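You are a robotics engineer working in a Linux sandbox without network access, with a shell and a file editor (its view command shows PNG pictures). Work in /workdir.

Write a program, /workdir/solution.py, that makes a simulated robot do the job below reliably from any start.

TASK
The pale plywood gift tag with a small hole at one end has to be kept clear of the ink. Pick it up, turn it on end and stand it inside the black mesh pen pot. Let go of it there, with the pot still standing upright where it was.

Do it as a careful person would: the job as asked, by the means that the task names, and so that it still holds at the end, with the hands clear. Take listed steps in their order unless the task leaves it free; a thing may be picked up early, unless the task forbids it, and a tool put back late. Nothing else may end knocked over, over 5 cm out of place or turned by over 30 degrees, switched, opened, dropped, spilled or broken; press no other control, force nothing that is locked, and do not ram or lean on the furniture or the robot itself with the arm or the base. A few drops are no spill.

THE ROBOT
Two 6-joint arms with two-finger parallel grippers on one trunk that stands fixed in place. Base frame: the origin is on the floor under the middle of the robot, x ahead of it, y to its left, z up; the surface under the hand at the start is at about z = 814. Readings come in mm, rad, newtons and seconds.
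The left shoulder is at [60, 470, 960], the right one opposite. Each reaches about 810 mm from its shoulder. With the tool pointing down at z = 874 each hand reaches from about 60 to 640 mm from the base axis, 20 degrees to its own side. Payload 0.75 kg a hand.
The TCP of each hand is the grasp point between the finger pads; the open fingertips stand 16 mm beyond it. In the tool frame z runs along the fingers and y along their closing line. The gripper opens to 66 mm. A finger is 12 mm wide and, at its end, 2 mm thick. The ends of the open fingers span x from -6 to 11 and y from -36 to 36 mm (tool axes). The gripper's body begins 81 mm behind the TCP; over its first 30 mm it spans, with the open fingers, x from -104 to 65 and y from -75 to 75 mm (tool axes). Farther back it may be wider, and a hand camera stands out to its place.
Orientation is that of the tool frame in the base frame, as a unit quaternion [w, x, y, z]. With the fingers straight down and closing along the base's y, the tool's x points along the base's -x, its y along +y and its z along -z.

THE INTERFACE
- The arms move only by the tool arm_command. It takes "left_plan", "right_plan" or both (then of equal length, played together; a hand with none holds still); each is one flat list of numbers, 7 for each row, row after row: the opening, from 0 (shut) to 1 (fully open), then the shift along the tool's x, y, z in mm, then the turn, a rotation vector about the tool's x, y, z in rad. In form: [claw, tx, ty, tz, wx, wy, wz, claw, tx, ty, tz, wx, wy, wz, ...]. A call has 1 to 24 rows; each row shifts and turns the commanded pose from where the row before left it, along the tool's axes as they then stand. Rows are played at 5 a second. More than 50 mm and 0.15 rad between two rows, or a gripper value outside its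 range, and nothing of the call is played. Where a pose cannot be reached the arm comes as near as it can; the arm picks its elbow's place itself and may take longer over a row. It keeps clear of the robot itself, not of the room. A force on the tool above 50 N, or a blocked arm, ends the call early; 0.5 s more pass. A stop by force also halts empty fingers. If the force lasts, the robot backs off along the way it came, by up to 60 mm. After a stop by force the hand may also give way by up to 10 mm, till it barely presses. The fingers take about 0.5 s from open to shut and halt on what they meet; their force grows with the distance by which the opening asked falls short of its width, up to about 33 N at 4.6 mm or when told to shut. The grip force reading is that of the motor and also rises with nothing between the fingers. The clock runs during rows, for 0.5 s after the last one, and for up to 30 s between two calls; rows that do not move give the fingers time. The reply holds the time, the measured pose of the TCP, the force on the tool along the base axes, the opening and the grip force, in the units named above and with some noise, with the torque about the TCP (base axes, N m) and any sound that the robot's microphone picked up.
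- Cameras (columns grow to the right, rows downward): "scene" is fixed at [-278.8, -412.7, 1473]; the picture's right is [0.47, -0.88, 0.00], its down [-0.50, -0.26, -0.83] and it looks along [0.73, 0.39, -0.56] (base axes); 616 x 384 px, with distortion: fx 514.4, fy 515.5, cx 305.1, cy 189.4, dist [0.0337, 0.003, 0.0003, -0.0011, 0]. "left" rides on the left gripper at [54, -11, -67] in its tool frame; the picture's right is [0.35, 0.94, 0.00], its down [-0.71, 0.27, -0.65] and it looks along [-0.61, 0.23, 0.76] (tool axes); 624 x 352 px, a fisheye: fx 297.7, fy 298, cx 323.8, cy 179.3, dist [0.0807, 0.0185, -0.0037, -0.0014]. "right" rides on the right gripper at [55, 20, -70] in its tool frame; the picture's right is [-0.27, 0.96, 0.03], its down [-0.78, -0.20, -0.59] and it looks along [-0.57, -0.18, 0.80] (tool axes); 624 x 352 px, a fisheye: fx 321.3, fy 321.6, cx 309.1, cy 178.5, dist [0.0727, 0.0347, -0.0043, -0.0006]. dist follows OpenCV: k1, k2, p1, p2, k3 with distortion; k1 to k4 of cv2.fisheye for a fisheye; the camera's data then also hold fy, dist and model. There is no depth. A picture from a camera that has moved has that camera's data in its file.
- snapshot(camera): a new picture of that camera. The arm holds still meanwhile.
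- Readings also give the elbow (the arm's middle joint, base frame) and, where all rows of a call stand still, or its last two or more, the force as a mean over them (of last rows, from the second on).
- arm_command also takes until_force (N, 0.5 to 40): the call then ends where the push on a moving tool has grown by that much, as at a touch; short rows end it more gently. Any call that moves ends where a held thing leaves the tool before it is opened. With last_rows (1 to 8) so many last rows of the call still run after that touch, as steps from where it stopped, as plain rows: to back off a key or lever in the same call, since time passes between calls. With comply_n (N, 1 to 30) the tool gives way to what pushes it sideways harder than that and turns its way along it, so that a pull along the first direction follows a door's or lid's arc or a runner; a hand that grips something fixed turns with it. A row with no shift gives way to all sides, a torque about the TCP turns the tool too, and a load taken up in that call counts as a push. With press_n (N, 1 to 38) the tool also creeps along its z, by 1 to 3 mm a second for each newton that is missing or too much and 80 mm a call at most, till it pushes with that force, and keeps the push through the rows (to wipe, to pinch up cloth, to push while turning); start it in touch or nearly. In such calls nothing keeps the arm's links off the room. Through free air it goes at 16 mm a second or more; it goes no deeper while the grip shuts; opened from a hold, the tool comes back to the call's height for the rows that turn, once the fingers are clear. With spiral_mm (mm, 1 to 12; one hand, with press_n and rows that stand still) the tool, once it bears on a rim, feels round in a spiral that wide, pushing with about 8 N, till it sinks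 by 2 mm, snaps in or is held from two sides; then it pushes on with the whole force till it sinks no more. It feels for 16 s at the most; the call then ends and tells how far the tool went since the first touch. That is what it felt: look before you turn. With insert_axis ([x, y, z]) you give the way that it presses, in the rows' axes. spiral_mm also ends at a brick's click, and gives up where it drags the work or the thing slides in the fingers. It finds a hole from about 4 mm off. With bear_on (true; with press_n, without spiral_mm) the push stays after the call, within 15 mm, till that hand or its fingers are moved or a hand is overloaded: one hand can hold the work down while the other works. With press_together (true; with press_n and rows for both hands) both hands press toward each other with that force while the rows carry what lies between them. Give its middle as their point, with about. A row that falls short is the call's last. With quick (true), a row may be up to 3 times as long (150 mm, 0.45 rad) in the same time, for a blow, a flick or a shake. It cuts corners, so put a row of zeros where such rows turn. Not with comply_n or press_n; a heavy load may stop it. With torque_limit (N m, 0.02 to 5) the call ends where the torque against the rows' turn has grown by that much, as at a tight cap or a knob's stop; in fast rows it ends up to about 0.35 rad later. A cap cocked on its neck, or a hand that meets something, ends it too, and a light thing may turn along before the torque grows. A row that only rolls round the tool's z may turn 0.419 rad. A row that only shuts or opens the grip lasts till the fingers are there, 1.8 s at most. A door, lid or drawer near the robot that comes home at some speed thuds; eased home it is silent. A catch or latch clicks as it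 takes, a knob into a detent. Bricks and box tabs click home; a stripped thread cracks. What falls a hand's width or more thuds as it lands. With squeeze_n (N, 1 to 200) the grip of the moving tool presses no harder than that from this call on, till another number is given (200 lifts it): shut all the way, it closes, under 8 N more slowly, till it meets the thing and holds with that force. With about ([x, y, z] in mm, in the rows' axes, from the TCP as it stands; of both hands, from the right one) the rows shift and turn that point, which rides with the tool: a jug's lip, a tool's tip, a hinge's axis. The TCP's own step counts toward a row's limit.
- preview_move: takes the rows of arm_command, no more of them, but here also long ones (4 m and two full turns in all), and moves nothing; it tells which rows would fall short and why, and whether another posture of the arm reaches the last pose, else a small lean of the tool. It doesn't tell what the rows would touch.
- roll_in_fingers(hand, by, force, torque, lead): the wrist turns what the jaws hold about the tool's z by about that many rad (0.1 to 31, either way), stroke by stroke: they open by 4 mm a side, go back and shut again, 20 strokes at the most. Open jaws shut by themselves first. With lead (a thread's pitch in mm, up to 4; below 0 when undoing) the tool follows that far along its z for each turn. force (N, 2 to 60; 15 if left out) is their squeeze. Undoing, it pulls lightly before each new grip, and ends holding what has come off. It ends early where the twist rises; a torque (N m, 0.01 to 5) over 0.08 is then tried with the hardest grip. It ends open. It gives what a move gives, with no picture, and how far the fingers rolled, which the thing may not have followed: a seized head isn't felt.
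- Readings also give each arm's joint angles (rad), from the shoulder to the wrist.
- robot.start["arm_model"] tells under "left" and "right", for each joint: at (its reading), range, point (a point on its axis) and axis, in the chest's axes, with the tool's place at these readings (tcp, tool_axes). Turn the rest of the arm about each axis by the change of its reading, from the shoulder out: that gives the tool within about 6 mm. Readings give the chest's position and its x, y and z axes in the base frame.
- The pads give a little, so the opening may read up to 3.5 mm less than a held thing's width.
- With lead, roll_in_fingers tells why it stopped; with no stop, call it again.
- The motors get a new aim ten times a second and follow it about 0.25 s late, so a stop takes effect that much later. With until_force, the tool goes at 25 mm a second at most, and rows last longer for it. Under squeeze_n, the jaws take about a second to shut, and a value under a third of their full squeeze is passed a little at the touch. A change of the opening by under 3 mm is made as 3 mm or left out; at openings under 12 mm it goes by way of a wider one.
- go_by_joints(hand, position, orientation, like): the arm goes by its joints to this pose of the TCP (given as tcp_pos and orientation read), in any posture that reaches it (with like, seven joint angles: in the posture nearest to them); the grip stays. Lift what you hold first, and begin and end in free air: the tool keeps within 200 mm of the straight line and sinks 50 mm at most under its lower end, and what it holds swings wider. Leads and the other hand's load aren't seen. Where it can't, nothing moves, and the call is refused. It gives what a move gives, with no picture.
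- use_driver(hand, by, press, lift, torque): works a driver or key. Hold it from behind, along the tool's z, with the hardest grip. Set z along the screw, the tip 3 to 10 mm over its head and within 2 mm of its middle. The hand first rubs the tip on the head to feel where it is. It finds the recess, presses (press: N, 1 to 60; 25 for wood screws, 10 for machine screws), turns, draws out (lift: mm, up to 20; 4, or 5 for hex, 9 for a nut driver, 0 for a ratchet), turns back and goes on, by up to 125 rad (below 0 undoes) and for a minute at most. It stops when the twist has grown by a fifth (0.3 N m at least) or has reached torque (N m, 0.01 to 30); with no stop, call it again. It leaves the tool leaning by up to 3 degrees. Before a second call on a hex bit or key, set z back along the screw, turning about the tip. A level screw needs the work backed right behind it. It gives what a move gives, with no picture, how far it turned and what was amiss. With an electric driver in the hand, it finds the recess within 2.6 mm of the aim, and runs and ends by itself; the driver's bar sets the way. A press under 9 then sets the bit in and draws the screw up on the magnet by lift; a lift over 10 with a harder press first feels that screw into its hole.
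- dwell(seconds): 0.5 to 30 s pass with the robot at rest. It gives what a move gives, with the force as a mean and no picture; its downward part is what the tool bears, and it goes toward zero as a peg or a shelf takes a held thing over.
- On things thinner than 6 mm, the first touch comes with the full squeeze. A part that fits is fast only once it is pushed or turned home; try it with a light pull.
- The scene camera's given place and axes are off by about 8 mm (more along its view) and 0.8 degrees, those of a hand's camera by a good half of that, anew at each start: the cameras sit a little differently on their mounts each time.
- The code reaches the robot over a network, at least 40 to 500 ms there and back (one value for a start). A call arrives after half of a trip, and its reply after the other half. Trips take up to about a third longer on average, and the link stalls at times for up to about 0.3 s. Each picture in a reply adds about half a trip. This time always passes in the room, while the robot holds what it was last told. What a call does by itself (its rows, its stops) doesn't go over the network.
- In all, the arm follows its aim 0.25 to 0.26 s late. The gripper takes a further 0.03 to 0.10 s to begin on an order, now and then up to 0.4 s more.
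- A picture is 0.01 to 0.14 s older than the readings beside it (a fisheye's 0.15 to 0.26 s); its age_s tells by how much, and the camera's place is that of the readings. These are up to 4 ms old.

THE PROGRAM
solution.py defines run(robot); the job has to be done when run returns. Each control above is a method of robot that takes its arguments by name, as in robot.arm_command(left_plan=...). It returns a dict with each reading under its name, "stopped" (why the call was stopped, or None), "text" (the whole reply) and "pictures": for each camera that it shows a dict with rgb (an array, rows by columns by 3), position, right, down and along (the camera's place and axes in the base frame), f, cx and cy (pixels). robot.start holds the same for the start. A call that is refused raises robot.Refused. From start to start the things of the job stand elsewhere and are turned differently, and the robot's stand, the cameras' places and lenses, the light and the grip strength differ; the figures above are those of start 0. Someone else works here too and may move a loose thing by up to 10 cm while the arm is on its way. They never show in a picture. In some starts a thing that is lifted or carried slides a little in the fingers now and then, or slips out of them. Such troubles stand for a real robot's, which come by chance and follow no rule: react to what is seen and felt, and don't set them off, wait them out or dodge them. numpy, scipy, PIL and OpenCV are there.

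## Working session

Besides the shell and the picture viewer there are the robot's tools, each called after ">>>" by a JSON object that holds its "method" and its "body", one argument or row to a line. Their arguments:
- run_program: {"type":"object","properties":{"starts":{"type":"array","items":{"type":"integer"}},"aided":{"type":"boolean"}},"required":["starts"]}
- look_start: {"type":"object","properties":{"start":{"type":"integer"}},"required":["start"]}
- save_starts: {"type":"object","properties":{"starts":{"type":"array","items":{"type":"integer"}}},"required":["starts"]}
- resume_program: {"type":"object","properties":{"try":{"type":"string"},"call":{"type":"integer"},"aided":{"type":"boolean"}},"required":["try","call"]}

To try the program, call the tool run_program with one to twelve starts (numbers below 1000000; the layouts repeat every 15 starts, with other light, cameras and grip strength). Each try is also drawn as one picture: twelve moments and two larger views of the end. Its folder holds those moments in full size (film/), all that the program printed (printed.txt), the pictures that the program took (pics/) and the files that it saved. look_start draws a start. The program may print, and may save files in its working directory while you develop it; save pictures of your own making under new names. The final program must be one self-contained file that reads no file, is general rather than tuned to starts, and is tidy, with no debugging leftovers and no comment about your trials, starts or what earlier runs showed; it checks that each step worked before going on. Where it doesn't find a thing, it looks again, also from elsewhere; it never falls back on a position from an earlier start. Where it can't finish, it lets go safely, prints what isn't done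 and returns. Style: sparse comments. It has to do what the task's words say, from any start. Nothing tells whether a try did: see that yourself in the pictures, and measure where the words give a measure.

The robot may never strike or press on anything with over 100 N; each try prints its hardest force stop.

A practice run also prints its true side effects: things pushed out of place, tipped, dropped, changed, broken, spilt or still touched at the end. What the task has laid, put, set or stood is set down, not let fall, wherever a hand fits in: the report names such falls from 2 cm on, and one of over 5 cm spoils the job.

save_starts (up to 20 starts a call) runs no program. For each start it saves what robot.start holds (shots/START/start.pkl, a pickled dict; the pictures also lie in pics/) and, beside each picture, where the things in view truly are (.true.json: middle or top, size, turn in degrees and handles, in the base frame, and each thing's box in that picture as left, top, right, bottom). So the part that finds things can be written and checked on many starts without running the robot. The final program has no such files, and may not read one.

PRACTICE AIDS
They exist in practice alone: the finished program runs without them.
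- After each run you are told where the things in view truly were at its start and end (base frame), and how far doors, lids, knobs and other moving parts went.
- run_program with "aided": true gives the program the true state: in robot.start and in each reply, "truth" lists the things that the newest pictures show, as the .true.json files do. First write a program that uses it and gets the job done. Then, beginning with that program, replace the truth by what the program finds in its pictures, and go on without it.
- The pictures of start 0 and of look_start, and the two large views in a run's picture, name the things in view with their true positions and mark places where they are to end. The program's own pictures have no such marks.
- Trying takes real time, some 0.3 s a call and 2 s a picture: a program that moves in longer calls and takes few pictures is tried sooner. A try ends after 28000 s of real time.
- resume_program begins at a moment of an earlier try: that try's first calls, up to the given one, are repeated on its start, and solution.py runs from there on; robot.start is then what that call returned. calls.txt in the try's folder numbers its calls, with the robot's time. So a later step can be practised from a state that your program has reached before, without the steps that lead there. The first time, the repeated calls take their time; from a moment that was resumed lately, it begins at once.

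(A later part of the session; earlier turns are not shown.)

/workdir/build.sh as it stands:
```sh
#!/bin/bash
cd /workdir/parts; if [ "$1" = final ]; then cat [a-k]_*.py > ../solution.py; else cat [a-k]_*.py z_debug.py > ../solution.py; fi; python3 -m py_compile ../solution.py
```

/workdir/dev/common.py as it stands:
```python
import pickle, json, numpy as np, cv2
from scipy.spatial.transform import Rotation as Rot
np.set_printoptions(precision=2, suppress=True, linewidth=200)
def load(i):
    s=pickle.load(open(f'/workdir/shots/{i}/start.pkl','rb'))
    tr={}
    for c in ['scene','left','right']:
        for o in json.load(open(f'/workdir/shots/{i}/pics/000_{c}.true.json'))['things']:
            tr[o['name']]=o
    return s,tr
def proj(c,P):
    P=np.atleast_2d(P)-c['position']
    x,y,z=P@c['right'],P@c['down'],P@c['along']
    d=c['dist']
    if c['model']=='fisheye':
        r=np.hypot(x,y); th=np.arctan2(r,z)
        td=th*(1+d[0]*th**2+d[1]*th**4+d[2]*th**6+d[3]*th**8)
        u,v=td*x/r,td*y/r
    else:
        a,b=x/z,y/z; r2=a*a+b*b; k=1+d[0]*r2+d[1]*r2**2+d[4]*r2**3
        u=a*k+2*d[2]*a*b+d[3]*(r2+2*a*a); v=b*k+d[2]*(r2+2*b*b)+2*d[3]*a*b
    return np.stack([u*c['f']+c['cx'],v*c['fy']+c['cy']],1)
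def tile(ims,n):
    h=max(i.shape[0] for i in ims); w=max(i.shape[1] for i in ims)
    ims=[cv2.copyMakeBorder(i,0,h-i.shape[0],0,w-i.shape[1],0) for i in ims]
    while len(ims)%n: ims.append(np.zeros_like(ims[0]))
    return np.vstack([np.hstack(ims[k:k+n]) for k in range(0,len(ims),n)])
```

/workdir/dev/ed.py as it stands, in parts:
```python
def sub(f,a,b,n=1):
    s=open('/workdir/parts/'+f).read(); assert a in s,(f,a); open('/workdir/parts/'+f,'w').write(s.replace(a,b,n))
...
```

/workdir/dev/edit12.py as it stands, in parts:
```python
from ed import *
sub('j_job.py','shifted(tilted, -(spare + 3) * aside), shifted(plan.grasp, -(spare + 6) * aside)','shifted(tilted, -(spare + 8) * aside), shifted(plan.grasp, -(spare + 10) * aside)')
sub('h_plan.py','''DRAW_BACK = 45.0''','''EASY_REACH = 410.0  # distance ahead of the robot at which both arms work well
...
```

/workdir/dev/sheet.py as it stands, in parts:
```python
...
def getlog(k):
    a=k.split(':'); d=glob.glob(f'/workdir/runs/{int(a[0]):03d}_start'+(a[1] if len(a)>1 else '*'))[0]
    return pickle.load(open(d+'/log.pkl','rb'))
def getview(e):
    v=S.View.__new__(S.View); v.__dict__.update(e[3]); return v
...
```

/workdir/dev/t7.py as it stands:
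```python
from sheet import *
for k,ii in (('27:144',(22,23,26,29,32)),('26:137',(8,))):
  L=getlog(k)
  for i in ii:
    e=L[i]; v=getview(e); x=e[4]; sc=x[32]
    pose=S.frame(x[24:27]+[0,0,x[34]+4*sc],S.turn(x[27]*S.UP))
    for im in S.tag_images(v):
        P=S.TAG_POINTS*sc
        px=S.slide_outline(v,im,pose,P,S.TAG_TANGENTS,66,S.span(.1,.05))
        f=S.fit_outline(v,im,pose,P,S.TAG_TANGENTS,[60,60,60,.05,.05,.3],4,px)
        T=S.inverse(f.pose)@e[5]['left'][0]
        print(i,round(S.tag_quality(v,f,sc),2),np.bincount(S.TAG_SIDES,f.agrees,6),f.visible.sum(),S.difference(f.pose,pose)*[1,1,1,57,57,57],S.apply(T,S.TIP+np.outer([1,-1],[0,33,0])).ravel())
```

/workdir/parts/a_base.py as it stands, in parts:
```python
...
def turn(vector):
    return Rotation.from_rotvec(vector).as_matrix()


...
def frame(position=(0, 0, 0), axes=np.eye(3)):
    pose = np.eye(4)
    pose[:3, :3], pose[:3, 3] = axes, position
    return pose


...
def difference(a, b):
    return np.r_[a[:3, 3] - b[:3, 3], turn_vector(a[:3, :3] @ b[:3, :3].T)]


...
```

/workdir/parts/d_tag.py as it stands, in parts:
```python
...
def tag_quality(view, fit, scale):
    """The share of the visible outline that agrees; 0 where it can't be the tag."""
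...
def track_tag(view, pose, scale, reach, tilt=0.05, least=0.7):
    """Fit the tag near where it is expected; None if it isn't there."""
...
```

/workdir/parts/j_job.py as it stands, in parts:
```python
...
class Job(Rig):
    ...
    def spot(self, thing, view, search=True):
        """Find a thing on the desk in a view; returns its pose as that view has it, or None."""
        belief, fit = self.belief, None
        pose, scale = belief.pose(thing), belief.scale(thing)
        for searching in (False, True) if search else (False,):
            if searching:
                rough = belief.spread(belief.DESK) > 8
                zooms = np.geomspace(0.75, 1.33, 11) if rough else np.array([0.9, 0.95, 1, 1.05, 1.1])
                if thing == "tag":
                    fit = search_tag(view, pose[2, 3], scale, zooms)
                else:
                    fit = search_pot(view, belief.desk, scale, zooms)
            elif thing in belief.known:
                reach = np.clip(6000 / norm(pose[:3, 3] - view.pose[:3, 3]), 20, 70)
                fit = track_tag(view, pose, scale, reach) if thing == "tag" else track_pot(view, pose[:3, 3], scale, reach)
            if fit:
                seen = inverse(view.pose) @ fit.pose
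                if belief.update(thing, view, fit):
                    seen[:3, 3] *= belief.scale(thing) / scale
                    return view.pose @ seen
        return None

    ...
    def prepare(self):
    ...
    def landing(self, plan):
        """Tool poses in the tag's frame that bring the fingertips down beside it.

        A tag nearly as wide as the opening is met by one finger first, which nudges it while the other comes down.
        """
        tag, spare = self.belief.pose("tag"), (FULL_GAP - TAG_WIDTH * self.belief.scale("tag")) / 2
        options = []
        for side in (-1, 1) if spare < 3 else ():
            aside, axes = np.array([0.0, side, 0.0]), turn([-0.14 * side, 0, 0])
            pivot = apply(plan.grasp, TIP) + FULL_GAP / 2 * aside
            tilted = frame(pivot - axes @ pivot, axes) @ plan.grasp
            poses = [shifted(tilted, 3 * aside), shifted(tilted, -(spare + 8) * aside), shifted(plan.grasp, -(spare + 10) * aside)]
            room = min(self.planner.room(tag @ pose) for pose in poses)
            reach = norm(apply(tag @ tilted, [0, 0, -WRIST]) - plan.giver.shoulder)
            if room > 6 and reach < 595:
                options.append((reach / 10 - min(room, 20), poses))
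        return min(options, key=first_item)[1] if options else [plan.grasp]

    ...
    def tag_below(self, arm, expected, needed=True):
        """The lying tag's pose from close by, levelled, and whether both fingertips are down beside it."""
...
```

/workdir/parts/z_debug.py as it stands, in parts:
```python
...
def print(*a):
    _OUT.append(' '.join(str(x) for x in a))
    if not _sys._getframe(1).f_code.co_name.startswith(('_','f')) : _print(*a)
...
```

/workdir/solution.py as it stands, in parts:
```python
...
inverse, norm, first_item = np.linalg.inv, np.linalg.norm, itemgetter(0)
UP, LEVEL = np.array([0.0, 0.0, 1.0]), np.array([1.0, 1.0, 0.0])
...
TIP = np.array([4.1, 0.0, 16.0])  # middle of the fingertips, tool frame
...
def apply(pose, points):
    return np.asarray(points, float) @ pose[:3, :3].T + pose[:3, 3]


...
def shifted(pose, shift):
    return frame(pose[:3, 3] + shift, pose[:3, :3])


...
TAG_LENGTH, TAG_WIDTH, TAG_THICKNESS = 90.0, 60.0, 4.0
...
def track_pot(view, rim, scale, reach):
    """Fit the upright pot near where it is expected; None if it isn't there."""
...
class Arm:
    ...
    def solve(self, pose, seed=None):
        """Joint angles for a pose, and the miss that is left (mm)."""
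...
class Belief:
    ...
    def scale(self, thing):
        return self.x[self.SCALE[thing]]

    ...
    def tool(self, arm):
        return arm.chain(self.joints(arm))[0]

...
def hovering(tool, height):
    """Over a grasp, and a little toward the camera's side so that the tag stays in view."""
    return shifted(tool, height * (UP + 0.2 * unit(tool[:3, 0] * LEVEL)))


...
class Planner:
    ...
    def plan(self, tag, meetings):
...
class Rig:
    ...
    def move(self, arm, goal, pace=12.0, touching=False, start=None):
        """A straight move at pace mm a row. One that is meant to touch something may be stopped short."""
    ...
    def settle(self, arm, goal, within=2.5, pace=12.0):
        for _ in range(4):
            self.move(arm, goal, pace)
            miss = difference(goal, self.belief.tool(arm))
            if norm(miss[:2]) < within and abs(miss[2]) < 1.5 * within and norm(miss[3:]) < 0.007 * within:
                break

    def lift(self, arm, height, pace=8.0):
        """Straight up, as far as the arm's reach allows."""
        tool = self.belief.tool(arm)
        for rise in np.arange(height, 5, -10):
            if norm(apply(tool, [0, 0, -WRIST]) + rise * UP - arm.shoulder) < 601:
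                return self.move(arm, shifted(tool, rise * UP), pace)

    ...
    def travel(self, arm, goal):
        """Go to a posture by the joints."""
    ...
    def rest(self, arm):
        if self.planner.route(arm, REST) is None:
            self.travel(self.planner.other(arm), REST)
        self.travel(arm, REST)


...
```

```bash
cd /workdir/dev && export OMP_NUM_THREADS=1 && cat sheet.py | head -50; python3 sheet.py 1 27:144 22,23,26,29,32,31 ; python3 t7.py
```

```text
from common import *
import sys,glob; sys.path.insert(0,'/workdir')
import solution as S
def getlog(k):
    a=k.split(':'); d=glob.glob(f'/workdir/runs/{int(a[0]):03d}_start'+(a[1] if len(a)>1 else '*'))[0]
    return pickle.load(open(d+'/log.pkl','rb'))
def getview(e):
    v=S.View.__new__(S.View); v.__dict__.update(e[3]); return v
if __name__=='__main__':
    K=float(sys.argv[1]); out=[]
    for k,sel in zip(sys.argv[2::2],sys.argv[3::2]):
        L=getlog(k)
        for i in ([int(x) for x in sel.split(',')] if sel!='all' else range(len(L))):
            e=L[i]; v=getview(e)
            im=cv2.resize(v.rgb[:,:,::-1],None,fx=K,fy=K,interpolation=cv2.INTER_AREA if K<1 else cv2.INTER_CUBIC)
            if 'expected' in e[-1]:
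                for u in (v.project(S.apply(e[-1]['expected'],S.TAG_POINTS[::2]*e[4][32]))+.5)*K: cv2.circle(im,(int(u[0]),int(u[1])),1,(0,255,0),-1)
            if e[-1].get('fit') is not None:
                for u in (v.project(S.apply(e[-1]['fit'],S.TAG_POINTS[::2]*e[4][32]))+.5)*K: cv2.circle(im,(int(u[0]),int(u[1])),1,(0,0,255),-1)
            cv2.putText(im,f'{k} [{i}] {e[0]} {e[1]}',(5,im.shape[0]-6),0,0.5,(0,0,255),1); out.append(im)
    cv2.imwrite('/workdir/pics/sheet.png',tile(out,min(len(out),max(1,int(3.01/K)))))
22 0.93 [24.  6.  3.  0. 26. 16.] 81 [ 0.9  1.3 -0.4  0.4  0.6  0.1] [ -0.4 -35.3   9.8  -0.4  30.   19.4]
22 0.68 [16.  6.  3.  0. 26.  4.] 81 [ 0.8  1.3 -0.2  0.6  0.5  0.1] [ -0.6 -35.4   9.4  -0.6  29.9  19.3]
22 0.84 [23.  6.  3.  0. 26. 10.] 81 [ 0.8  1.4 -0.2  0.4  0.6  0.1] [ -0.6 -35.3   9.7  -0.6  30.   19.2]
23 0.54 [ 2.  5.  2.  0. 16. 20.] 83 [ 2.5 -1.4  5.3 -8.7 -5.1  0.7] [  0.  -32.2  -4.1   1.   33.2 -13.1]
23 0.0 [ 0.  3.  3.  4.  3. 20.] 81 [ 1.1 -2.2  6.3 -7.  -5.3  3.7] [ -2.8 -33.1  -6.2   1.6  32.4 -13.1]
23 0.8 [18.  6.  9.  5. 20.  7.] 81 [ 1.6 -3.1  0.3  0.3  0.5 -0.6] [ -0.5 -33.3  -3.4  -1.5  32.7  -3.6]
26 0.6 [ 2.  6.  2.  0. 19. 20.] 82 [ 2.3 -2.2  4.9 -8.9 -5.1  0.7] [ -3.3 -30.8  -4.9  -1.7  34.6 -13.9]
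26 0.57 [ 0.  6.  5.  0. 16. 20.] 82 [ 2.1 -2.2  5.1 -8.8 -5.4  0.8] [ -3.5 -30.8  -5.2  -1.8  34.6 -14. ]
26 0.0 [ 0.  1.  2.  0. 19. 20.] 82 [-0.  -0.7  9.2 -8.1 -1.5  0.3] [ -5.8 -30.4  -9.2  -5.1  34.9 -18.3]
29 0.0 [ 0.  1.  1.  1.  6. 20.] 80 [ 0.   5.2  8.  -5.2 -3.5  6.7] [ -6.6 -21.5  -9.9   0.4  43.9 -14.9]
29 0.0 [ 2.  0.  0.  0. 14. 20.] 84 [ 4.4  0.4 19.9 -9.3 -0.2 -6.4] [  4.2 -28.2 -18.7  -3.9  36.4 -29.4]
29 0.0 [ 3.  0.  0.  0.  5. 20.] 87 [ 13.6  -4.4   3.9 -13.4 -15.8  -4.8] [ 13.6 -27.3   1.6   9.1  37.4 -10.7]
32 0.0 [ 3.  0.  1.  0. 19. 20.] 87 [ 3.5 -3.3  5.9 -9.5 -2.5  0.6] [ -1.8 -30.7  -4.6  -1.9  34.5 -14.5]
32 0.58 [ 1.  6.  3.  0. 17. 20.] 81 [ 1.1 -2.7  6.2 -9.8 -4.1  0.8] [ -4.1 -30.7  -5.2  -4.   34.5 -15.1]
32 0.81 [17.  6.  6.  1. 26.  8.] 79 [ 0.4 -4.5  0.3  0.1  0.5 -0.2] [ -4.6 -31.6  -3.4  -6.2  34.4  -3.2]
8 0.0 [3. 0. 0. 0. 1. 3.] 60 [11.1  6.2 -9.4  5.3  0.  -0.9] [-10.1 -37.7   9.1 -12.   28.1   4.1]
8 0.0 [0. 0. 0. 0. 0. 3.] 59 [-0.4  3.3 -4.8 -0.  -0.   0.8] [ -0.4 -41.6   0.9  -0.2  24.4   1.1]
8 0.0 [26.  1.  1.  0.  1.  5.] 86 [ -1.8 -12.7 -15.3   0.4  12.3  -6. ] [ 10.1 -25.9  16.5   3.1  39.2   8.3]
```

View /workdir/pics/sheet.png

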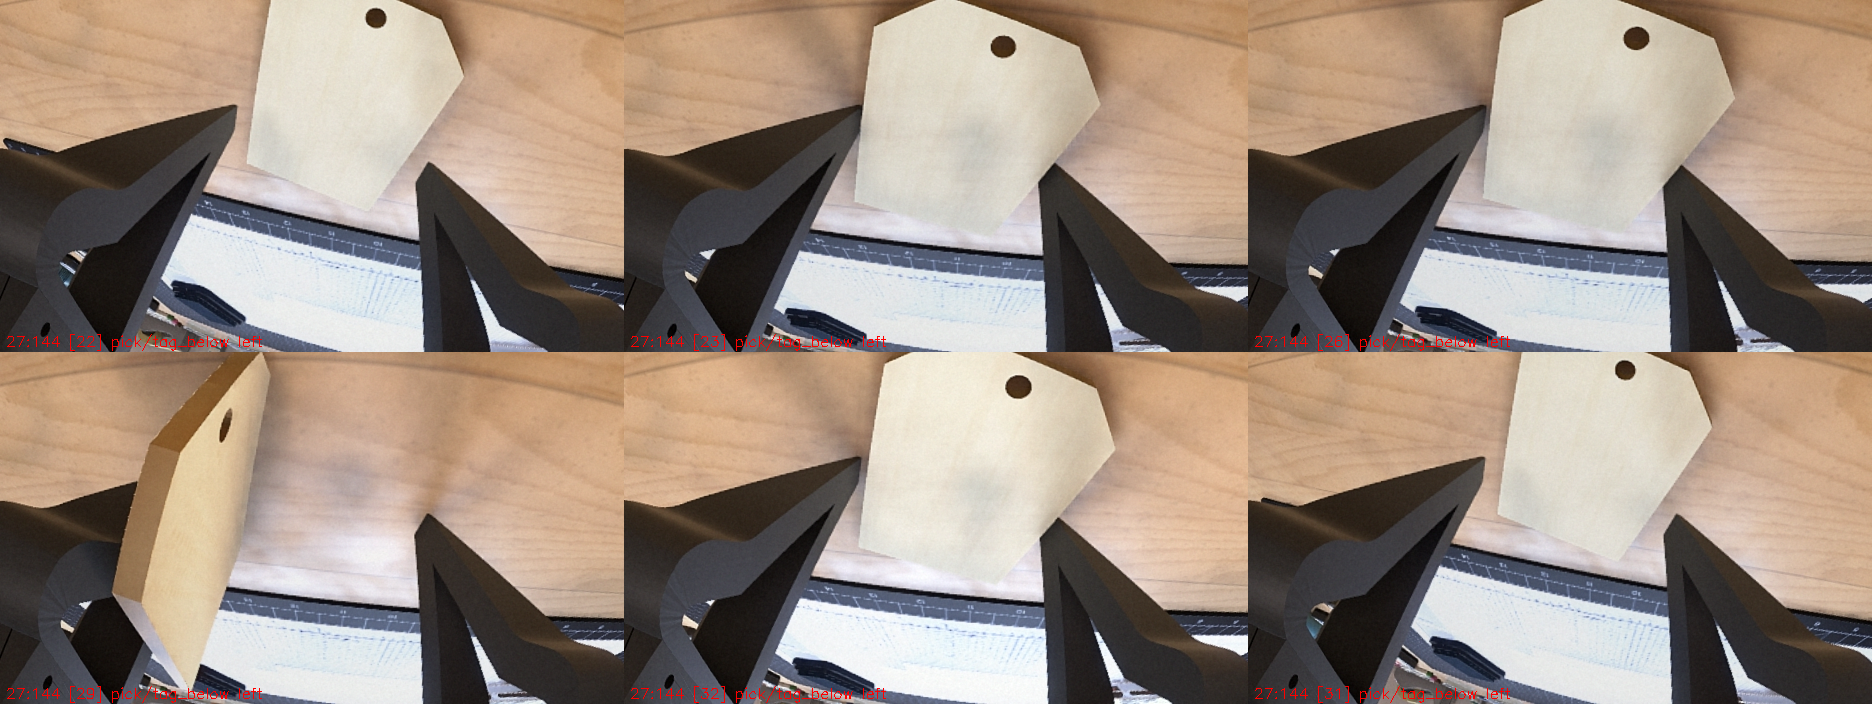

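```bash
cd /workdir/dev && export OMP_NUM_THREADS=1 && cat ed.py; cat cycle.txt; cat > t12.py <<'EOF'
from sheet import *
L=getlog('27:144')
for i in (23,26,29,32):
    e=L[i]; v=getview(e); x=e[4]; sc=x[32]
    pose=S.frame(x[24:27]+[0,0,x[34]+4*sc],S.turn(x[27]*S.UP))
    for r in (6,10,15,20,30,60):
      for tilt in (0.05,0.015):
        a=S.track_tag(v,pose,sc,r,tilt=tilt)
        print(i,r,tilt,None if a is None else (round(S.tag_quality(v,a,sc),2),S.difference(a.pose,pose)[:3].round(1)))
EOF
python3 t12.py; cat ../parts/f_arm.py
```

```text
def sub(f,a,b,n=1):
    s=open('/workdir/parts/'+f).read(); assert a in s,(f,a); open('/workdir/parts/'+f,'w').write(s.replace(a,b,n))
def between(f,a,b,new):
    s=open('/workdir/parts/'+f).read(); i=s.index(a); j=s.index(b,i) if b else len(s); open('/workdir/parts/'+f,'w').write(s[:i]+new+s[j:])

def _run(robot):
    j=Job(robot); need=True; n=0
    for i in range(12):
        try:
            j.recover()
            if need: j.prepare()
            need=True
            j.pick(j.plan); a=j.plan.giver; n+=1
            j.travel(a,j.plan.giver_joints); j.check_hold(a)
            j.held_tag(j.view(a.name),a); d=apply(inverse(a.load),TIP)
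            print('CYCLE',n,d,a.gap)
            j.put_back(a); need=False
            if n>=8: break
        except Setback as e: 
            print('SB',n,str(e)[:70])
            if 'left the tool' in str(e):
                T=j.belief.tool(j.plan.giver); print('DROP from',T[:3,3]-[0,0,j.belief.desk],T[:3,2])
23 6 0.05 (np.float64(0.8), array([ 1.6, -3.1,  0.3]))
23 6 0.015 (np.float64(0.8), array([ 1.6, -3.1,  0.3]))
23 10 0.05 (np.float64(0.8), array([ 1.6, -3.1,  0.3]))
23 10 0.015 (np.float64(0.8), array([ 1.6, -3.1,  0.3]))
23 15 0.05 (np.float64(0.8), array([ 1.6, -3.1,  0.3]))
23 15 0.015 (np.float64(0.8), array([ 1.6, -3.1,  0.3]))
23 20 0.05 (np.float64(0.8), array([ 1.6, -3.1,  0.3]))
23 20 0.015 (np.float64(0.8), array([ 1.6, -3.1,  0.3]))
23 30 0.05 (np.float64(0.8), array([ 1.6, -3.1,  0.3]))
23 30 0.015 (np.float64(0.8), array([ 1.6, -3.1,  0.3]))
23 60 0.05 (np.float64(0.8), array([ 1.6, -3.1,  0.3]))
23 60 0.015 (np.float64(0.8), array([ 1.6, -3.1,  0.3]))
26 6 0.05 (np.float64(0.83), array([ 1.4, -4. , -0.3]))
26 6 0.015 (np.float64(0.83), array([ 1.5, -4. , -0.3]))
26 10 0.05 None
26 10 0.015 (np.float64(0.71), array([ 0.3, -3.6, -0.1]))
26 15 0.05 (np.float64(0.83), array([ 1.5, -4. , -0.3]))
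26 15 0.015 (np.float64(0.83), array([ 1.5, -4. , -0.3]))
26 20 0.05 None
26 20 0.015 None
26 30 0.05 None
26 30 0.015 None
26 60 0.05 None
26 60 0.015 None
29 6 0.05 None
29 6 0.015 None
29 10 0.05 None
29 10 0.015 None
29 15 0.05 None
29 15 0.015 None
29 20 0.05 None
29 20 0.015 None
29 30 0.05 None
29 30 0.015 None
29 60 0.05 None
29 60 0.015 None
32 6 0.05 (np.float64(0.81), array([ 0.4, -4.5,  0.3]))
32 6 0.015 (np.float64(0.81), array([ 0.4, -4.5,  0.3]))
32 10 0.05 (np.float64(0.71), array([-0.7, -4. ,  0.6]))
32 10 0.015 (np.float64(0.71), array([-0.7, -4. ,  0.6]))
32 15 0.05 (np.float64(0.81), array([ 0.4, -4.5,  0.3]))
32 15 0.015 (np.float64(0.81), array([ 0.4, -4.5,  0.3]))
32 20 0.05 (np.float64(0.81), array([ 0.4, -4.5,  0.3]))
32 20 0.015 (np.float64(0.81), array([ 0.4, -4.5,  0.3]))
32 30 0.05 None
32 30 0.015 None
32 60 0.05 (np.float64(0.81), array([ 0.4, -4.5,  0.3]))
32 60 0.015 (np.float64(0.81), array([ 0.4, -4.5,  0.3]))
JOINTS = [0, 1, 3, 4, 5, 6]
WRIST, FOREARM_RADIUS = 200.0, 35.0
REST = np.array([0.25, -0.1, 1.44, 0, 1.7, 0])


class Arm:
    """Kinematics and state of one arm."""

    def __init__(self, name, start):
        model = start["arm_model"][name]
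        chest = frame(start["chest position"], np.array(start["chest axes"]).T)
        self.name = name
        self.zero = np.array(model["at"])[JOINTS]
        self.limits = np.array(model["range"])[JOINTS]
        self.points = apply(chest, np.array(model["point"])[JOINTS])
        self.axes = unit(np.array(model["axis"])[JOINTS] @ chest[:3, :3].T)
        self.home = chest @ frame(model["tcp"], axes_from(model["tool_axes"][0], model["tool_axes"][2]))
        self.shoulder = self.points[1]
        self.read(start)
        self.command, self.anchored = self.pose, False
        self.opening = 1.0
        self.load = None  # pose of the held tag, tool frame
        self.mount, self.mount_quality = None, 0.0
        # Friction: the lead of each joint's command when it last moved, the way it went, and its dead band.
        self.lead, self.way = np.zeros(6), np.zeros(6)
        self.band = np.radians([0.3, 1.9, 0.4, 0.25, 0.25, 0.25])

    def read(self, reply):
        w, x, y, z = reply[self.name + "_orientation"]
        self.pose = frame(reply[self.name + "_tcp_pos"], Rotation.from_quat([x, y, z, w]).as_matrix())
        self.q = np.array(reply[self.name + "_joint angles"])[JOINTS]
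        self.gap = reply[self.name + "_finger_gap"]
        self.force = np.array(reply[self.name + "_force"])

    def chain(self, q):
        """Tool pose and Jacobian at joint angles q."""
        pose, points, axes = np.eye(4), [], []
        for point, axis, rotation in zip(self.points, self.axes, turn(self.axes * (q - self.zero)[:, None])):
            points.append(apply(pose, point))
            axes.append(pose[:3, :3] @ axis)
            pose = pose @ frame(point - rotation @ point, rotation)
        pose = pose @ self.home
        return pose, np.c_[np.cross(axes, pose[:3, 3] - points), axes].T

    def forearm(self, q):
        """Tool pose, and points along the forearm."""
        pose, jacobian = self.chain(q)
        back = jacobian[3:, 3] * np.sign(self.axes[3] @ (self.points[2] - self.points[4]))
        return pose, apply(pose, [0, 0, -WRIST]) + np.outer(range(30, 300, 30), back)

    def solve(self, pose, seed=None):
        """Joint angles for a pose, and the miss that is left (mm)."""
        q = (self.q if seed is None else seed).copy()
        weight = np.array([1, 1, 1, 200, 200, 200.0])
        for _ in range(60):
            reached, jacobian = self.chain(q)
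            miss = difference(pose, reached) * weight
            if norm(miss) < 0.02:
                break
            jacobian = jacobian * weight[:, None]
            step = np.linalg.solve(jacobian.T @ jacobian + (4 + norm(miss)) * np.eye(6), jacobian.T @ miss)
            q = np.clip(q + step * min(1, 0.4 / np.abs(step).max()), *self.limits.T)
        return q, norm(miss)

    def reaching(self, position, q):
        """The posture with the wrist joints of q that puts the TCP at a position."""
        for _ in range(6):
            reached, jacobian = self.chain(q)
            q = q + np.r_[np.clip(np.linalg.lstsq(jacobian[:3, :3], position - reached[:3, 3], rcond=1e-3)[0], -0.4, 0.4), 0, 0, 0]
        return np.clip(q, self.limits[:, 0] + 0.12, self.limits[:, 1] - 0.12)

    def postures(self, pose):
        """The joint angles that reach a pose well clear of the limits and of full stretch."""
        out = apply(pose, [0, 0, -WRIST]) - self.shoulder
        if norm(out) > 598 or norm(out[:2]) < 190:
            return []
        bend = 2 * np.arccos(norm(out) / 606)
        swing = np.arctan2(out[1], out[0]) * np.sign(self.axes[0, 2])
        arm = [swing, 1.373 - np.arcsin(out[2] / norm(out)) - bend / 2, bend + 0.196]
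        straight, jacobian = self.chain(np.r_[arm, 0, 0, 0])
        roll, pitch = jacobian[3:, 3], jacobian[3:, 4]
        basis = np.stack([roll, pitch, np.cross(roll, pitch)], 1)
        m = basis.T @ pose[:3, :3] @ straight[:3, :3].T @ basis
        found = []
        for k in (1, -1):
            wrist = np.arctan2(k * m[1, 0], -k * m[2, 0]), k * np.arccos(np.clip(m[0, 0], -1, 1)), np.arctan2(k * m[0, 1], k * m[0, 2])
            q = np.r_[arm, wrist]
            if (q > self.limits[:, 0] + 0.15).all() and (q < self.limits[:, 1] - 0.15).all() and abs(q[4]) > 0.25:
                found.append(q)
        return sorted(found, key=lambda q: abs(q[3]))

    def leads(self, step, held):
        """How far the command has to lead each joint for it to make this step."""
        way = np.sign(step)
        low, high = (self.lead + (k - self.way) / 2 * self.band for k in (-1, 1))
        return np.where(np.abs(step) > 0.001, np.where(way > 0, high, low), np.clip(held, low, high))

    def held(self):
        return np.clip(self.solve(self.command)[0] - self.q, -0.1, 0.1)

    def learn(self, before, step):
        """Update the friction figures after a free move from the joint angles before, whose last step is given."""
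        held, moved = self.held(), self.q - before
        for j in range(6):
            way = np.sign(step[j] if abs(step[j]) > 0.001 else moved[j])
            change = (held[j] - self.lead[j]) * way
            if abs(moved[j]) > 0.001:
                if way == -self.way[j] and np.abs(moved).max() < 0.15 and change > 0:
                    self.band[j] = change
                self.lead[j], self.way[j] = held[j], way
            elif way == self.way[j] and change > 0:
                self.lead[j] = held[j]
            elif way == -self.way[j]:
                self.band[j] = max(self.band[j], change)
```

```bash
cd /workdir/dev && cat > edit13.py <<'EOF'
from ed import *
sub('j_job.py','''                fit = track_tag(view, pose, scale, reach) if thing == "tag" else track_pot(view, pose[:3, 3], scale, reach)
''','''                if thing == "tag":
                    fit = track_tag(view, pose, scale, reach) or track_tag(view, pose, scale, reach / 4)
                else:
                    fit = track_pot(view, pose[:3, 3], scale, reach)
''')
EOF
python3 edit13.py; cat > landtest.txt <<'EOF'

def _run(robot):
    j=Job(robot); j.prepare(); plan=j.plan; arm,belief=plan.giver,j.belief
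    j.rest(plan.taker)
    tag = belief.pose("tag")
    j.travel(arm, arm.solve(hovering(tag @ plan.grasp, 90), plan.grasp_joints)[0])
    j.settle(arm, hovering(tag @ plan.grasp, 65), within=4)
    tag, _ = j.tag_below(arm, tag)
    landing = j.landing(plan)
    if len(landing)==1: return
    for depths in [(6,6,6),(6,2,6),(2.5,2.5,6)]*2:
        try:
            for height in (30, 11):
                j.settle(arm, shifted(tag @ landing[0], height * UP), within=4)
                tag, _ = j.tag_below(arm, tag)
            pressed = [shifted(tag @ pose, -d * UP) for pose,d in zip(landing,depths)]
            ms=[]
            for start, goal in zip([None] + pressed, pressed):
                j.move(arm, goal, pace=3 if start is None else 1.5, touching=True, start=start)
                ms.append(difference(belief.tool(arm),goal))
            old=tag
            tag, down = j.tag_below(arm, tag, needed=False)
            T=inverse(tag)@belief.tool(arm)
            _OUT.append(f"LAND {depths} w {TAG_WIDTH*belief.scale('tag'):.1f} lag {np.array([np.hypot(*m[:2]) for m in ms])} z {np.array([m[2]-d for m,d in zip(ms,depths)])} moved {apply(inverse(old),tag[:3,3])[:2]} tips {apply(T,TIP+np.outer([1,-1],[0,33,0]))[:,1:].ravel()} {down}")
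            j.lift(arm, 50)
        except Setback as e:
            _OUT.append(f'LAND SB {e}'); j.lift(arm,50)
EOF
cd /workdir && ./build.sh && cat dev/landtest.txt >> solution.py
```

```text
(no output)
```

>>> {"method": "run_program", "body": {
  "starts": [116,132,136,137,144,147],
  "aided": true
}}

```text
start 116: the program ran to its end; ended at 132 s after 72 calls; force stops 0; side effects: none; picture: runs/028_start116/film.png
truly, at the start (base frame, mm): plywood gift tag middle [351.0, 117.0, 801.0], turned -75.0 degrees; pen pot middle [337.0, -19.0, 850.0], turned -147.0 degrees; wooden heart stamp middle [433.0, 273.0, 811.0], turned -65.0 degrees
truly, at the end (base frame, mm): plywood gift tag middle [378.0, 122.0, 801.0], turned -74.0 degrees; pen pot middle [337.0, -19.0, 850.0], turned -147.0 degrees; wooden heart stamp middle [433.0, 273.0, 811.0], turned -65.0 degrees; stamp cleaner spray trigger middle [473.0, -642.0, 987.0], turned to -0.0 degrees (shut 0.0, open 20.0); grid paper middle [735.0, 80.0, 802.0], its own corners [[611.0, 318.0, 802.0], [568.0, -131.0, 802.0], [859.0, -158.0, 802.0], [901.0, 291.0, 802.0]], 100% lying open; stamp cleaner spray middle [500.0, -659.0, 916.0], turned -32.0 degrees; long acrylic block middle [641.0, -356.0, 811.0], turned -91.0 degrees; stamp scrub pad middle [597.0, -543.0, 807.0], turned -97.0 degrees; poppy field cling stamp middle [641.0, -356.0, 801.0], turned 89.0 degrees; black cutting mat middle [799.0, 69.0, 800.0], turned -95.0 degrees
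truly, parts that move: stamp cleaner spray trigger turns from 0 (shut) to 20 (open) degrees: -0 at the start, -0 to -0 on the way, -0 at the end

start 132: the program ran to its end; ended at 76 s after 36 calls; force stops 0; side effects: none; picture: runs/028_start132/film.png
truly, at the start (base frame, mm): plywood gift tag middle [330.0, 186.0, 786.0], turned -156.0 degrees; pen pot middle [351.0, -38.0, 835.0], turned -48.0 degrees; wooden heart stamp middle [481.0, 266.0, 796.0], turned -91.0 degrees
truly, at the end (base frame, mm): plywood gift tag middle [388.0, 196.0, 786.0], turned -156.0 degrees; pen pot middle [351.0, -38.0, 835.0], turned -48.0 degrees; wooden heart stamp middle [481.0, 266.0, 796.0], turned -91.0 degrees; stamp scrub pad middle [589.0, -433.0, 791.0], turned -43.0 degrees; grid paper middle [721.0, 160.0, 787.0], its own corners [[569.0, 380.0, 787.0], [583.0, -69.0, 787.0], [874.0, -60.0, 787.0], [860.0, 390.0, 787.0]], 100% lying open; stamp cleaner spray middle [677.0, -602.0, 901.0], turned 16.0 degrees
truly, parts that move: stamp cleaner spray trigger turns from 0 (shut) to 20 (open) degrees: -0 at the start, -0 to -0 on the way, -0 at the end

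start 136: the program ran to its end; ended at 141 s after 73 calls; force stops 0; side effects: none; picture: runs/028_start136/film.png
truly, at the start (base frame, mm): plywood gift tag middle [400.0, 29.0, 787.0], turned -22.0 degrees; pen pot middle [471.0, -103.0, 835.0], turned 29.0 degrees; wooden heart stamp middle [386.0, 162.0, 796.0], turned -64.0 degrees
truly, at the end (base frame, mm): plywood gift tag middle [379.0, -24.0, 787.0], turned -22.0 degrees; pen pot middle [471.0, -103.0, 835.0], turned 29.0 degrees; wooden heart stamp middle [386.0, 162.0, 796.0], turned -64.0 degrees; grid paper middle [746.0, 49.0, 788.0], its own corners [[577.0, 253.0, 788.0], [630.0, -188.0, 788.0], [915.0, -155.0, 788.0], [863.0, 286.0, 788.0]], 100% lying open; white card strip middle [763.0, 49.0, 790.0], its own corners [[727.0, 117.0, 790.0], [741.0, -26.0, 790.0], [800.0, -20.0, 790.0], [786.0, 123.0, 790.0]], 100% lying open; folded white card base middle [762.0, 76.0, 789.0], its own corners [[701.0, 141.0, 789.0], [718.0, -1.0, 789.0], [718.0, -1.0, 788.0], [701.0, 141.0, 788.0]], 52% lying open; long acrylic block middle [650.0, -405.0, 797.0], turned -32.0 degrees; dragonfly cling stamp middle [739.0, 206.0, 792.0], turned -72.0 degrees; poppy field cling stamp middle [650.0, -405.0, 786.0], turned 148.0 degrees; black cutting mat middle [811.0, 52.0, 786.0], turned -83.0 degrees
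truly, parts that move: plate of the stamping platform turns from 0 (shut) to 108 (open) degrees: -0.2 at the start, -0.2 to -0.2 on the way, -0.2 at the end; poppy stamp case lid turns from 0 (shut) to 184 (open) degrees: -0 at the start, -0 to -0 on the way, -0 at the end

start 137: the program ran to its end; ended at 76 s after 36 calls; force stops 0; side effects: none; picture: runs/028_start137/film.png
truly, at the start (base frame, mm): plywood gift tag middle [434.0, 93.0, 797.0], turned 31.0 degrees; pen pot middle [501.0, -51.0, 846.0], turned -116.0 degrees; wooden heart stamp middle [386.0, 268.0, 807.0], turned -96.0 degrees
truly, at the end (base frame, mm): plywood gift tag middle [472.0, 146.0, 797.0], turned 21.0 degrees; pen pot middle [501.0, -51.0, 846.0], turned -116.0 degrees; wooden heart stamp middle [386.0, 268.0, 807.0], turned -96.0 degrees; grid paper middle [721.0, 124.0, 798.0], its own corners [[552.0, 333.0, 798.0], [600.0, -116.0, 798.0], [891.0, -85.0, 798.0], [842.0, 364.0, 798.0]], 100% lying open; white card strip middle [739.0, 123.0, 800.0], its own corners [[703.0, 193.0, 801.0], [715.0, 48.0, 800.0], [775.0, 53.0, 801.0], [762.0, 199.0, 801.0]], 100% lying open; folded white card base middle [738.0, 151.0, 799.0], its own corners [[677.0, 218.0, 800.0], [692.0, 73.0, 800.0], [692.0, 73.0, 799.0], [677.0, 218.0, 799.0]], 52% lying open; dragonfly cling stamp middle [716.0, 283.0, 802.0], turned -73.0 degrees; black cutting mat middle [787.0, 126.0, 797.0], turned -84.0 degrees; wheat ear cling stamp middle [691.0, 345.0, 802.0], turned 17.0 degrees; black ink pad middle [814.0, -19.0, 808.0], turned -62.0 degrees; poppy stamp case lid middle [764.0, 341.0, 813.0], turned to -0.0 degrees (shut 0.0, open 184.0); long acrylic block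 middle [638.0, -309.0, 807.0], turned -64.0 degrees; poppy stamp case middle [763.0, 344.0, 805.0], turned -73.0 degrees; poppy field cling stamp middle [638.0, -310.0, 797.0], turned 116.0 degrees; stamp scrub pad middle [668.0, -495.0, 803.0], turned -92.0 degrees
truly, parts that move: stamp cleaner spray trigger turns from 0 (shut) to 20 (open) degrees: -0 at the start, -0 to -0 on the way, -0 at the end; poppy stamp case lid turns from 0 (shut) to 184 (open) degrees: -0 at the start, -0 to -0 on the way, -0 at the end

start 144: the program ran to its end; ended at 120 s after 68 calls; force stops 0; side effects: none; picture: runs/028_start144/film.png
truly, at the start (base frame, mm): plywood gift tag middle [503.0, 22.0, 805.0], turned -92.0 degrees; pen pot middle [392.0, -103.0, 855.0], turned 179.0 degrees; wooden heart stamp middle [440.0, 206.0, 815.0], turned -30.0 degrees
truly, at the end (base frame, mm): plywood gift tag middle [545.0, 19.0, 805.0], turned -93.0 degrees; pen pot middle [392.0, -103.0, 855.0], turned 179.0 degrees; wooden heart stamp middle [440.0, 206.0, 815.0], turned -30.0 degrees; grid paper middle [761.0, 58.0, 807.0], its own corners [[598.0, 272.0, 807.0], [632.0, -178.0, 807.0], [924.0, -156.0, 807.0], [890.0, 294.0, 807.0]], 100% lying open; white card strip middle [778.0, 57.0, 809.0], its own corners [[744.0, 128.0, 809.0], [752.0, -18.0, 809.0], [812.0, -15.0, 809.0], [804.0, 131.0, 809.0]], 100% lying open; folded white card base middle [778.0, 85.0, 808.0], its own corners [[719.0, 154.0, 808.0], [730.0, 8.0, 808.0], [730.0, 8.0, 807.0], [719.0, 154.0, 807.0]], 52% lying open; black cutting mat middle [826.0, 58.0, 805.0], turned -86.0 degrees; black ink pad middle [849.0, -88.0, 816.0], turned -64.0 degrees; stamp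 cleaner spray trigger middle [637.0, -721.0, 992.0], turned to -0.0 degrees (shut 0.0, open 20.0); long acrylic block middle [727.0, -369.0, 816.0], turned -107.0 degrees; poppy field cling stamp middle [726.0, -369.0, 805.0], turned 73.0 degrees
truly, parts that move: stamp cleaner spray trigger turns from 0 (shut) to 20 (open) degrees: -0 at the start, -0 to -0 on the way, -0 at the end; poppy stamp case lid turns from 0 (shut) to 184 (open) degrees: -0 at the start, -0 to -0 on the way, -0 at the end

start 147: the program ran to its end; ended at 137 s after 71 calls; force stops 0; side effects: none; picture: runs/028_start147/film.png
truly, at the start (base frame, mm): plywood gift tag middle [330.0, 186.0, 786.0], turned -156.0 degrees; pen pot middle [351.0, -38.0, 835.0], turned -48.0 degrees; wooden heart stamp middle [481.0, 266.0, 796.0], turned -91.0 degrees
truly, at the end (base frame, mm): plywood gift tag middle [359.0, 131.0, 786.0], turned -154.0 degrees; pen pot middle [351.0, -38.0, 835.0], turned -48.0 degrees; wooden heart stamp middle [481.0, 266.0, 796.0], turned -91.0 degrees; grid paper middle [721.0, 160.0, 787.0], its own corners [[569.0, 380.0, 787.0], [583.0, -69.0, 787.0], [874.0, -60.0, 787.0], [860.0, 390.0, 787.0]], 100% lying open; white card strip middle [739.0, 158.0, 789.0], its own corners [[708.0, 231.0, 789.0], [710.0, 85.0, 789.0], [769.0, 86.0, 789.0], [767.0, 232.0, 790.0]], 100% lying open; folded white card base middle [740.0, 186.0, 788.0], its own corners [[684.0, 257.0, 789.0], [688.0, 112.0, 789.0], [688.0, 112.0, 787.0], [684.0, 257.0, 787.0]], 52% lying open; stamp scrub pad middle [589.0, -433.0, 791.0], turned -43.0 degrees; black cutting mat middle [787.0, 158.0, 785.0], turned -88.0 degrees; stamp cleaner spray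 middle [677.0, -602.0, 901.0], turned 16.0 degrees
truly, parts that move: stamp cleaner spray trigger turns from 0 (shut) to 20 (open) degrees: -0 at the start, -0 to -0 on the way, -0 at the end
```

```bash
cd /workdir/runs && for d in 028*; do echo $d; grep -E 'LAND|Error|Setback' $d/dbg.txt; done
```

```text
028_start116
LAND (6, 6, 6) w 63.2 lag [0.3 8.2 7.5] z [ 0.7  0.1 -0.1] moved [-0.2  4.9] tips [-31.7  -2.3  34.3  -1.9] True
LAND (6, 2, 6) w 63.2 lag [ 0.8 10.6 10.5] z [1.5 1.6 1.3] moved [0.5 0.6] tips [-32.4  -1.7  33.6  -2.4] True
LAND (2.5, 2.5, 6) w 63.2 lag [1.6 4.8 5.6] z [ 0.3 -0.2  0.5] moved [-0.7  5.7] tips [-31.8  -2.1  34.2  -2.2] True
LAND (6, 6, 6) w 63.3 lag [2.3 9.1 9.3] z [0.9 1.1 0.4] moved [0.3 3.4] tips [-32.2  -1.8  33.8  -2.1] True
LAND (6, 2, 6) w 63.3 lag [ 1.4 10.7 10.1] z [1.  0.6 0.4] moved [-0.3  0.4] tips [-32.   -1.7  34.   -2.2] True
LAND (2.5, 2.5, 6) w 63.3 lag [0.4 6.  6.9] z [0.3 0.6 0.9] moved [0.1 4.8] tips [-31.7  -2.   34.3  -2.1] True
028_start132
LAND SB the tag isn't seen where it was
LAND SB the tag isn't seen where it was
LAND SB the tag isn't seen where it was
LAND SB the tag isn't seen where it was
LAND SB the tag isn't seen where it was
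LAND SB the tag isn't seen where it was
028_start136
LAND (6, 6, 6) w 62.1 lag [ 1.7 10.3  8.9] z [ 0.4 -0.2  0.3] moved [ 0.2 -1.3] tips [ 31.4  -2.8 -34.6  -2.9] True
LAND (6, 2, 6) w 62.1 lag [1.1 2.2 2.2] z [0.3 1.3 1.6] moved [ 0.3 -9.3] tips [ 30.9  -2.8 -35.1  -2.9] True
LAND (2.5, 2.5, 6) w 62.1 lag [1.4 2.6 3.4] z [0.7 1.1 1.9] moved [ 0.8 -9.1] tips [ 30.8  -3.2 -35.2  -2.6] True
LAND (6, 6, 6) w 62.1 lag [0.6 2.5 3.5] z [0.  0.5 1.1] moved [  0.7 -10.3] tips [ 30.7  -2.7 -35.3  -2.8] True
LAND (6, 2, 6) w 62.0 lag [0.7 3.5 5.6] z [0.2 0.6 1.2] moved [  0.8 -10. ] tips [ 30.8  -3.3 -35.2  -2.7] True
LAND (2.5, 2.5, 6) w 62.0 lag [2.9 4.9 5.5] z [0.4 1.  0.4] moved [ 0.3 -7.1] tips [ 31.1  -3.3 -34.9  -3. ] True
028_start137
LAND SB the tag isn't seen where it was
LAND SB the tag isn't seen where it was
LAND SB the tag isn't seen where it was
LAND SB the tag isn't seen where it was
LAND SB the tag isn't seen where it was
LAND SB the tag isn't seen where it was
028_start144
LAND (6, 6, 6) w 62.6 lag [1.  3.  3.2] z [ 0.2 -0.2 -0. ] moved [-0.2 10.3] tips [-31.4  -2.3  34.6  -1.8] True
LAND (6, 2, 6) w 62.6 lag [0.3 5.4 3.8] z [0.3 0.6 0.8] moved [0.6 8.1] tips [-32.   -2.2  34.   -2.3] True
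LAND SB a pose is out of reach
LAND SB a pose is out of reach
LAND SB a pose is out of reach
LAND SB a pose is out of reach
028_start147
LAND (6, 6, 6) w 62.3 lag [0.2 6.2 3.5] z [-0.  -0.6 -0.1] moved [-1.   8.1] tips [ 34.6  -4.  -31.3  -3.9] True
LAND (6, 2, 6) w 62.3 lag [1.3 2.1 2.9] z [-0.1 -0.4 -0.3] moved [-0. 11.] tips [ 34.6  -3.8 -31.4  -3.8] True
LAND (2.5, 2.5, 6) w 62.3 lag [0.5 2.5 2.9] z [ 0.3 -0.4 -0.5] moved [-0.3  9.5] tips [ 34.7  -3.8 -31.3  -3.8] True
LAND (6, 6, 6) w 62.3 lag [1.6 2.5 2.9] z [ 0.9 -0.4 -0.1] moved [-0.7 11.6] tips [ 34.7  -3.9 -31.3  -3.9] True
LAND (6, 2, 6) w 62.2 lag [2.  2.6 1.6] z [-0.1 -0.2 -0.7] moved [0.7 8.7] tips [ 34.7  -4.  -31.3  -3.8] True
LAND (2.5, 2.5, 6) w 62.3 lag [1.1 4.1 3.7] z [ 0.2 -0.4 -0.3] moved [-0.6  9.9] tips [ 34.7  -3.8 -31.3  -3.9] True
```

```bash
cd /workdir/dev && cat > edit14.py <<'EOF'
from ed import *
sub('j_job.py','''            tilted = frame(pivot - axes @ pivot, axes) @ plan.grasp
''','''            tilted = frame(pivot - axes @ pivot + 3.5 * UP, axes) @ plan.grasp  # pressed only lightly, so that it slides
''')
EOF
python3 edit14.py; cd /workdir && ./build.sh && cd dev && export OMP_NUM_THREADS=1 && cat fake.py | head -90 && time python3 fake.py 0 15
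```

```text
"""Kinematic dry run of the whole job: perfect arms, perfect sight."""
from t_plan import *
import solution as S
from multiprocessing import Pool
import builtins; print=builtins.print
class R:
    class Refused(Exception): pass
def dry(k,tagmove=True,potmove=False):
    rng=np.random.default_rng(k); B=setup(k%15); J=Job.__new__(Job); J.robot=R; J.arms=B.arms; J.belief=B; J.planner=P=Planner(B); log=[]; worst=[99,'']
    B.covariance*=1e-4
    for a in B.arms.values(): a.band*=0
    S._S.update(n=0,r={'left_grasp_force':0,'right_grasp_force':0}); S._OUT.clear()
    def play(arm,poses,openings=None,**kw):
        c=P.clearance(arm); o=P.other(arm)
        for p in poses:
            arm.q,m=arm.solve(p); arm.pose=arm.command=p
            d=min(hands_apart(p,B.tool(o)),P.pot_distance(apply(p,BODY_POINTS)),box_distance(apply(p,BODY_POINTS),DECK).min())
            d+=10*('slide' in S._who())+6*('pick' in S._who())
            if d<worst[0]: worst[:]=round(d),S._who()
        if openings is not None: arm.opening=openings[-1]; arm.gap=max(arm.opening*66,60*B.scale('tag') if 'pick' in S._who() else 3)
    def travel(arm,goal):
        arm.anchored=True
        if np.abs(goal-arm.q).max()<.05: return
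        st=P.route(arm,goal)
        if st is None: raise Setback('no way '+arm.name+S._who()+f' {P.clearance(arm)(arm.q):.0f} {P.clearance(arm)(goal):.0f}')
        arm.q=goal.copy(); arm.pose=arm.command=arm.chain(goal)[0]
    J.play=play; J.travel=travel; J.view=lambda name,*a,**k:name; J.anchor=lambda a:None
    def spot(thing,name,**k):
        if name!='scene':
            d=apply(inverse(B.camera(name)),B.pose(thing)[:3,3])
            if d[2]<0 or abs(d[1]/d[2])>.6 or abs(d[0]/d[2])>1: return None
        return B.pose(thing)
    J.spot=spot; J.held_tag=lambda v,a,*x,**k: B.tool(a)@a.load; S.pale_share=lambda *a:1; S.clutter=lambda *a:[0]*4
    osl=J.slide
    def sl(*s):
        osl(*s); B.x[24:26]+=(s[2]-12*unit(s[2]))[:2]
    J.slide=sl
    P.free_spot=B.pose('tag')[:3,3].copy(); x=B.x.copy(); t0=time.time()
    while k>=15:
        B.x=x.copy(); i=28 if potmove else 24; B.x[i:i+2]+=rng.uniform(50,100)*heading(rng.uniform(0,7))[:2]; B.x[27]+=rng.uniform(-.3,.3) if k<1000 else rng.uniform(-3,3)
        o=apply(B.pose('tag'),TAG_POINTS*B.scale('tag'))
        if P.pot_distance(o)>2 and o[:,0].max()<570*B.scale('tag') and o[:,0].min()>195 and B.x[28]>240: break
    try: J.attempt(); J.withdraw(); r='ok' if not any('withdrawn' in l for l in S._OUT) else 'withdraw'
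    except Setback as e: r=str(e)
    pl=[l for l in S._OUT if 'PLAN' in l or 'no plan' in l]
    return k,k%15,r,worst,round(time.time()-t0),B.x[24:26].round(),'slid' if any('slide' in l for l in S._OUT) else '',pl[-1].split('offs')[0] if pl else '',[l[:8] for l in pl]
if __name__=='__main__':
    a,b=int(sys.argv[1]),int(sys.argv[2]); from functools import partial
    res=Pool(2).map(partial(dry,potmove=len(sys.argv)>3),range(a,b),1)
    for r in res:
        if b<=15 or r[2]!='ok' or r[3][0]<10 or len(r[-1])>2 or int(r[-1][-1].split()[1])>13: print(*r)
    print(sum(r[2]=='ok' for r in res),'of',len(res),'slid',sum(bool(r[6]) for r in res),'time',max(r[4] for r in res))
    print('no first plan',sum(r[-1][:1]==['no plan'] for r in res))
0 0 ok [35, 'attempt/hand_over'] 29 [380.  -6.] slid PLAN 2 left lean 6 along 0 room 42 end -1 tilt 24 at [ 30. -31. 155.] pinch 0 crowd (array([False, False, False, False]),)  ['PLAN 15 ', 'PLAN 2 l']
1 1 ok [20, 'attempt/pick'] 2 [400.  29.]  PLAN 2 left lean 6 along 0 room 27 end 1 tilt 24 at [ 10.  -0. 155.] pinch 10 crowd (array([False, False, False, False]),)  ['PLAN 2 l']
2 2 ok [26, 'attempt/insert'] 2 [434.  93.]  PLAN 5 left lean 6 along 0 room 39 end 1 tilt 24 at [-24.  -0. 156.] pinch 25 crowd (array([False, False, False, False]),)  ['PLAN 5 l']
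3 3 ok [32, 'attempt/pick'] 2 [330. 117.]  PLAN 5 left lean 12 along 0 room 26 end -1 tilt 36 at [ 42.  -1. 155.] pinch 5 crowd (array([False, False, False, False]),)  ['PLAN 5 l']
4 4 ok [30, 'attempt/pick'] 1 [323.  75.]  PLAN 7 left lean 18 along -18 room 24 end 1 tilt 36 at [ 88.  -1. 190.] pinch 0 crowd (array([False, False, False, False]),)  ['PLAN 7 l']
5 5 ok [35, 'attempt/hand_over'] 1 [428.  41.]  PLAN 2 left lean 6 along 0 room 42 end -1 tilt 12 at [-17. -61. 155.] pinch 0 crowd (array([False, False, False, False]),)  ['PLAN 2 l']
6 6 ok [38, 'attempt/insert'] 2 [433. -16.]  PLAN 4 left lean 18 along 0 room 27 end -1 tilt 24 at [-22.  -1. 190.] pinch 0 crowd (array([False, False, False, False]),)  ['PLAN 4 l']
7 7 ok [35, 'attempt/hand_over'] 2 [382. 143.]  PLAN 4 left lean 6 along 0 room 42 end -1 tilt 36 at [ 29. -60. 155.] pinch 0 crowd (array([False, False, False, False]),)  ['PLAN 4 l']
8 8 ok [34, 'attempt/hand_over'] 1 [456. 142.]  PLAN 5 left lean 6 along 0 room 31 end 1 tilt 24 at [-85. -61. 155.] pinch 10 crowd (array([False, False, False, False]),)  ['PLAN 5 l']
9 9 ok [39, 'attempt/insert'] 2 [503.  22.]  PLAN 5 left lean 18 along 0 room 27 end 1 tilt 36 at [-93.   0. 190.] pinch 0 crowd (array([False, False, False, False]),)  ['PLAN 5 l']
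10 10 ok [30, 'attempt/pick'] 2 [350. -20.]  PLAN 2 left lean 12 along 0 room 29 end 1 tilt 12 at [ 61.  -1. 155.] pinch 0 crowd (array([False, False, False, False]),)  ['PLAN 2 l']
11 11 ok [24, 'attempt/pick'] 2 [351. 117.]  PLAN 5 left lean 12 along 0 room 24 end 1 tilt 36 at [ 59. -60. 155.] pinch 5 crowd (array([False, False, False, False]),)  ['PLAN 5 l']
12 12 ok [35, 'attempt/hand_over'] 2 [331. 185.]  PLAN 4 left lean 6 along 0 room 42 end 1 tilt 48 at [ 79. -60. 156.] pinch 0 crowd (array([False, False, False, False]),)  ['PLAN 4 l']
13 13 ok [40, 'attempt/insert'] 2 [437.  23.]  PLAN 3 left lean 18 along 0 room 27 end 1 tilt 24 at [-26.  -1. 190.] pinch 0 crowd (array([False, False, False, False]),)  ['PLAN 3 l']
14 14 ok [35, 'attempt/hand_over'] 2 [285.  94.]  PLAN 3 left lean 6 along 0 room 29 end 1 tilt 24 at [126. -61. 155.] pinch 0 crowd (array([False, False, False, False]),)  ['PLAN 3 l']
15 of 15 slid 1 time 29
no first plan 0
real	0m29.997s
user	0m52.114s
sys	0m0.141s
```

```bash
cd /workdir && grep -l STROKE runs/0{19,24,25,26}*/dbg.txt; cd dev && export OMP_NUM_THREADS=1 && time python3 fake.py 15 75 | cut -c1-260
```

```text
runs/019_start105/dbg.txt
runs/019_start109/dbg.txt
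runs/024_start116/dbg.txt
runs/024_start120/dbg.txt
runs/024_start124/dbg.txt
runs/025_start135/dbg.txt
60 of 60 slid 12 time 36
no first plan 4
real	2m7.550s
user	4m6.314s
sys	0m0.283s
```

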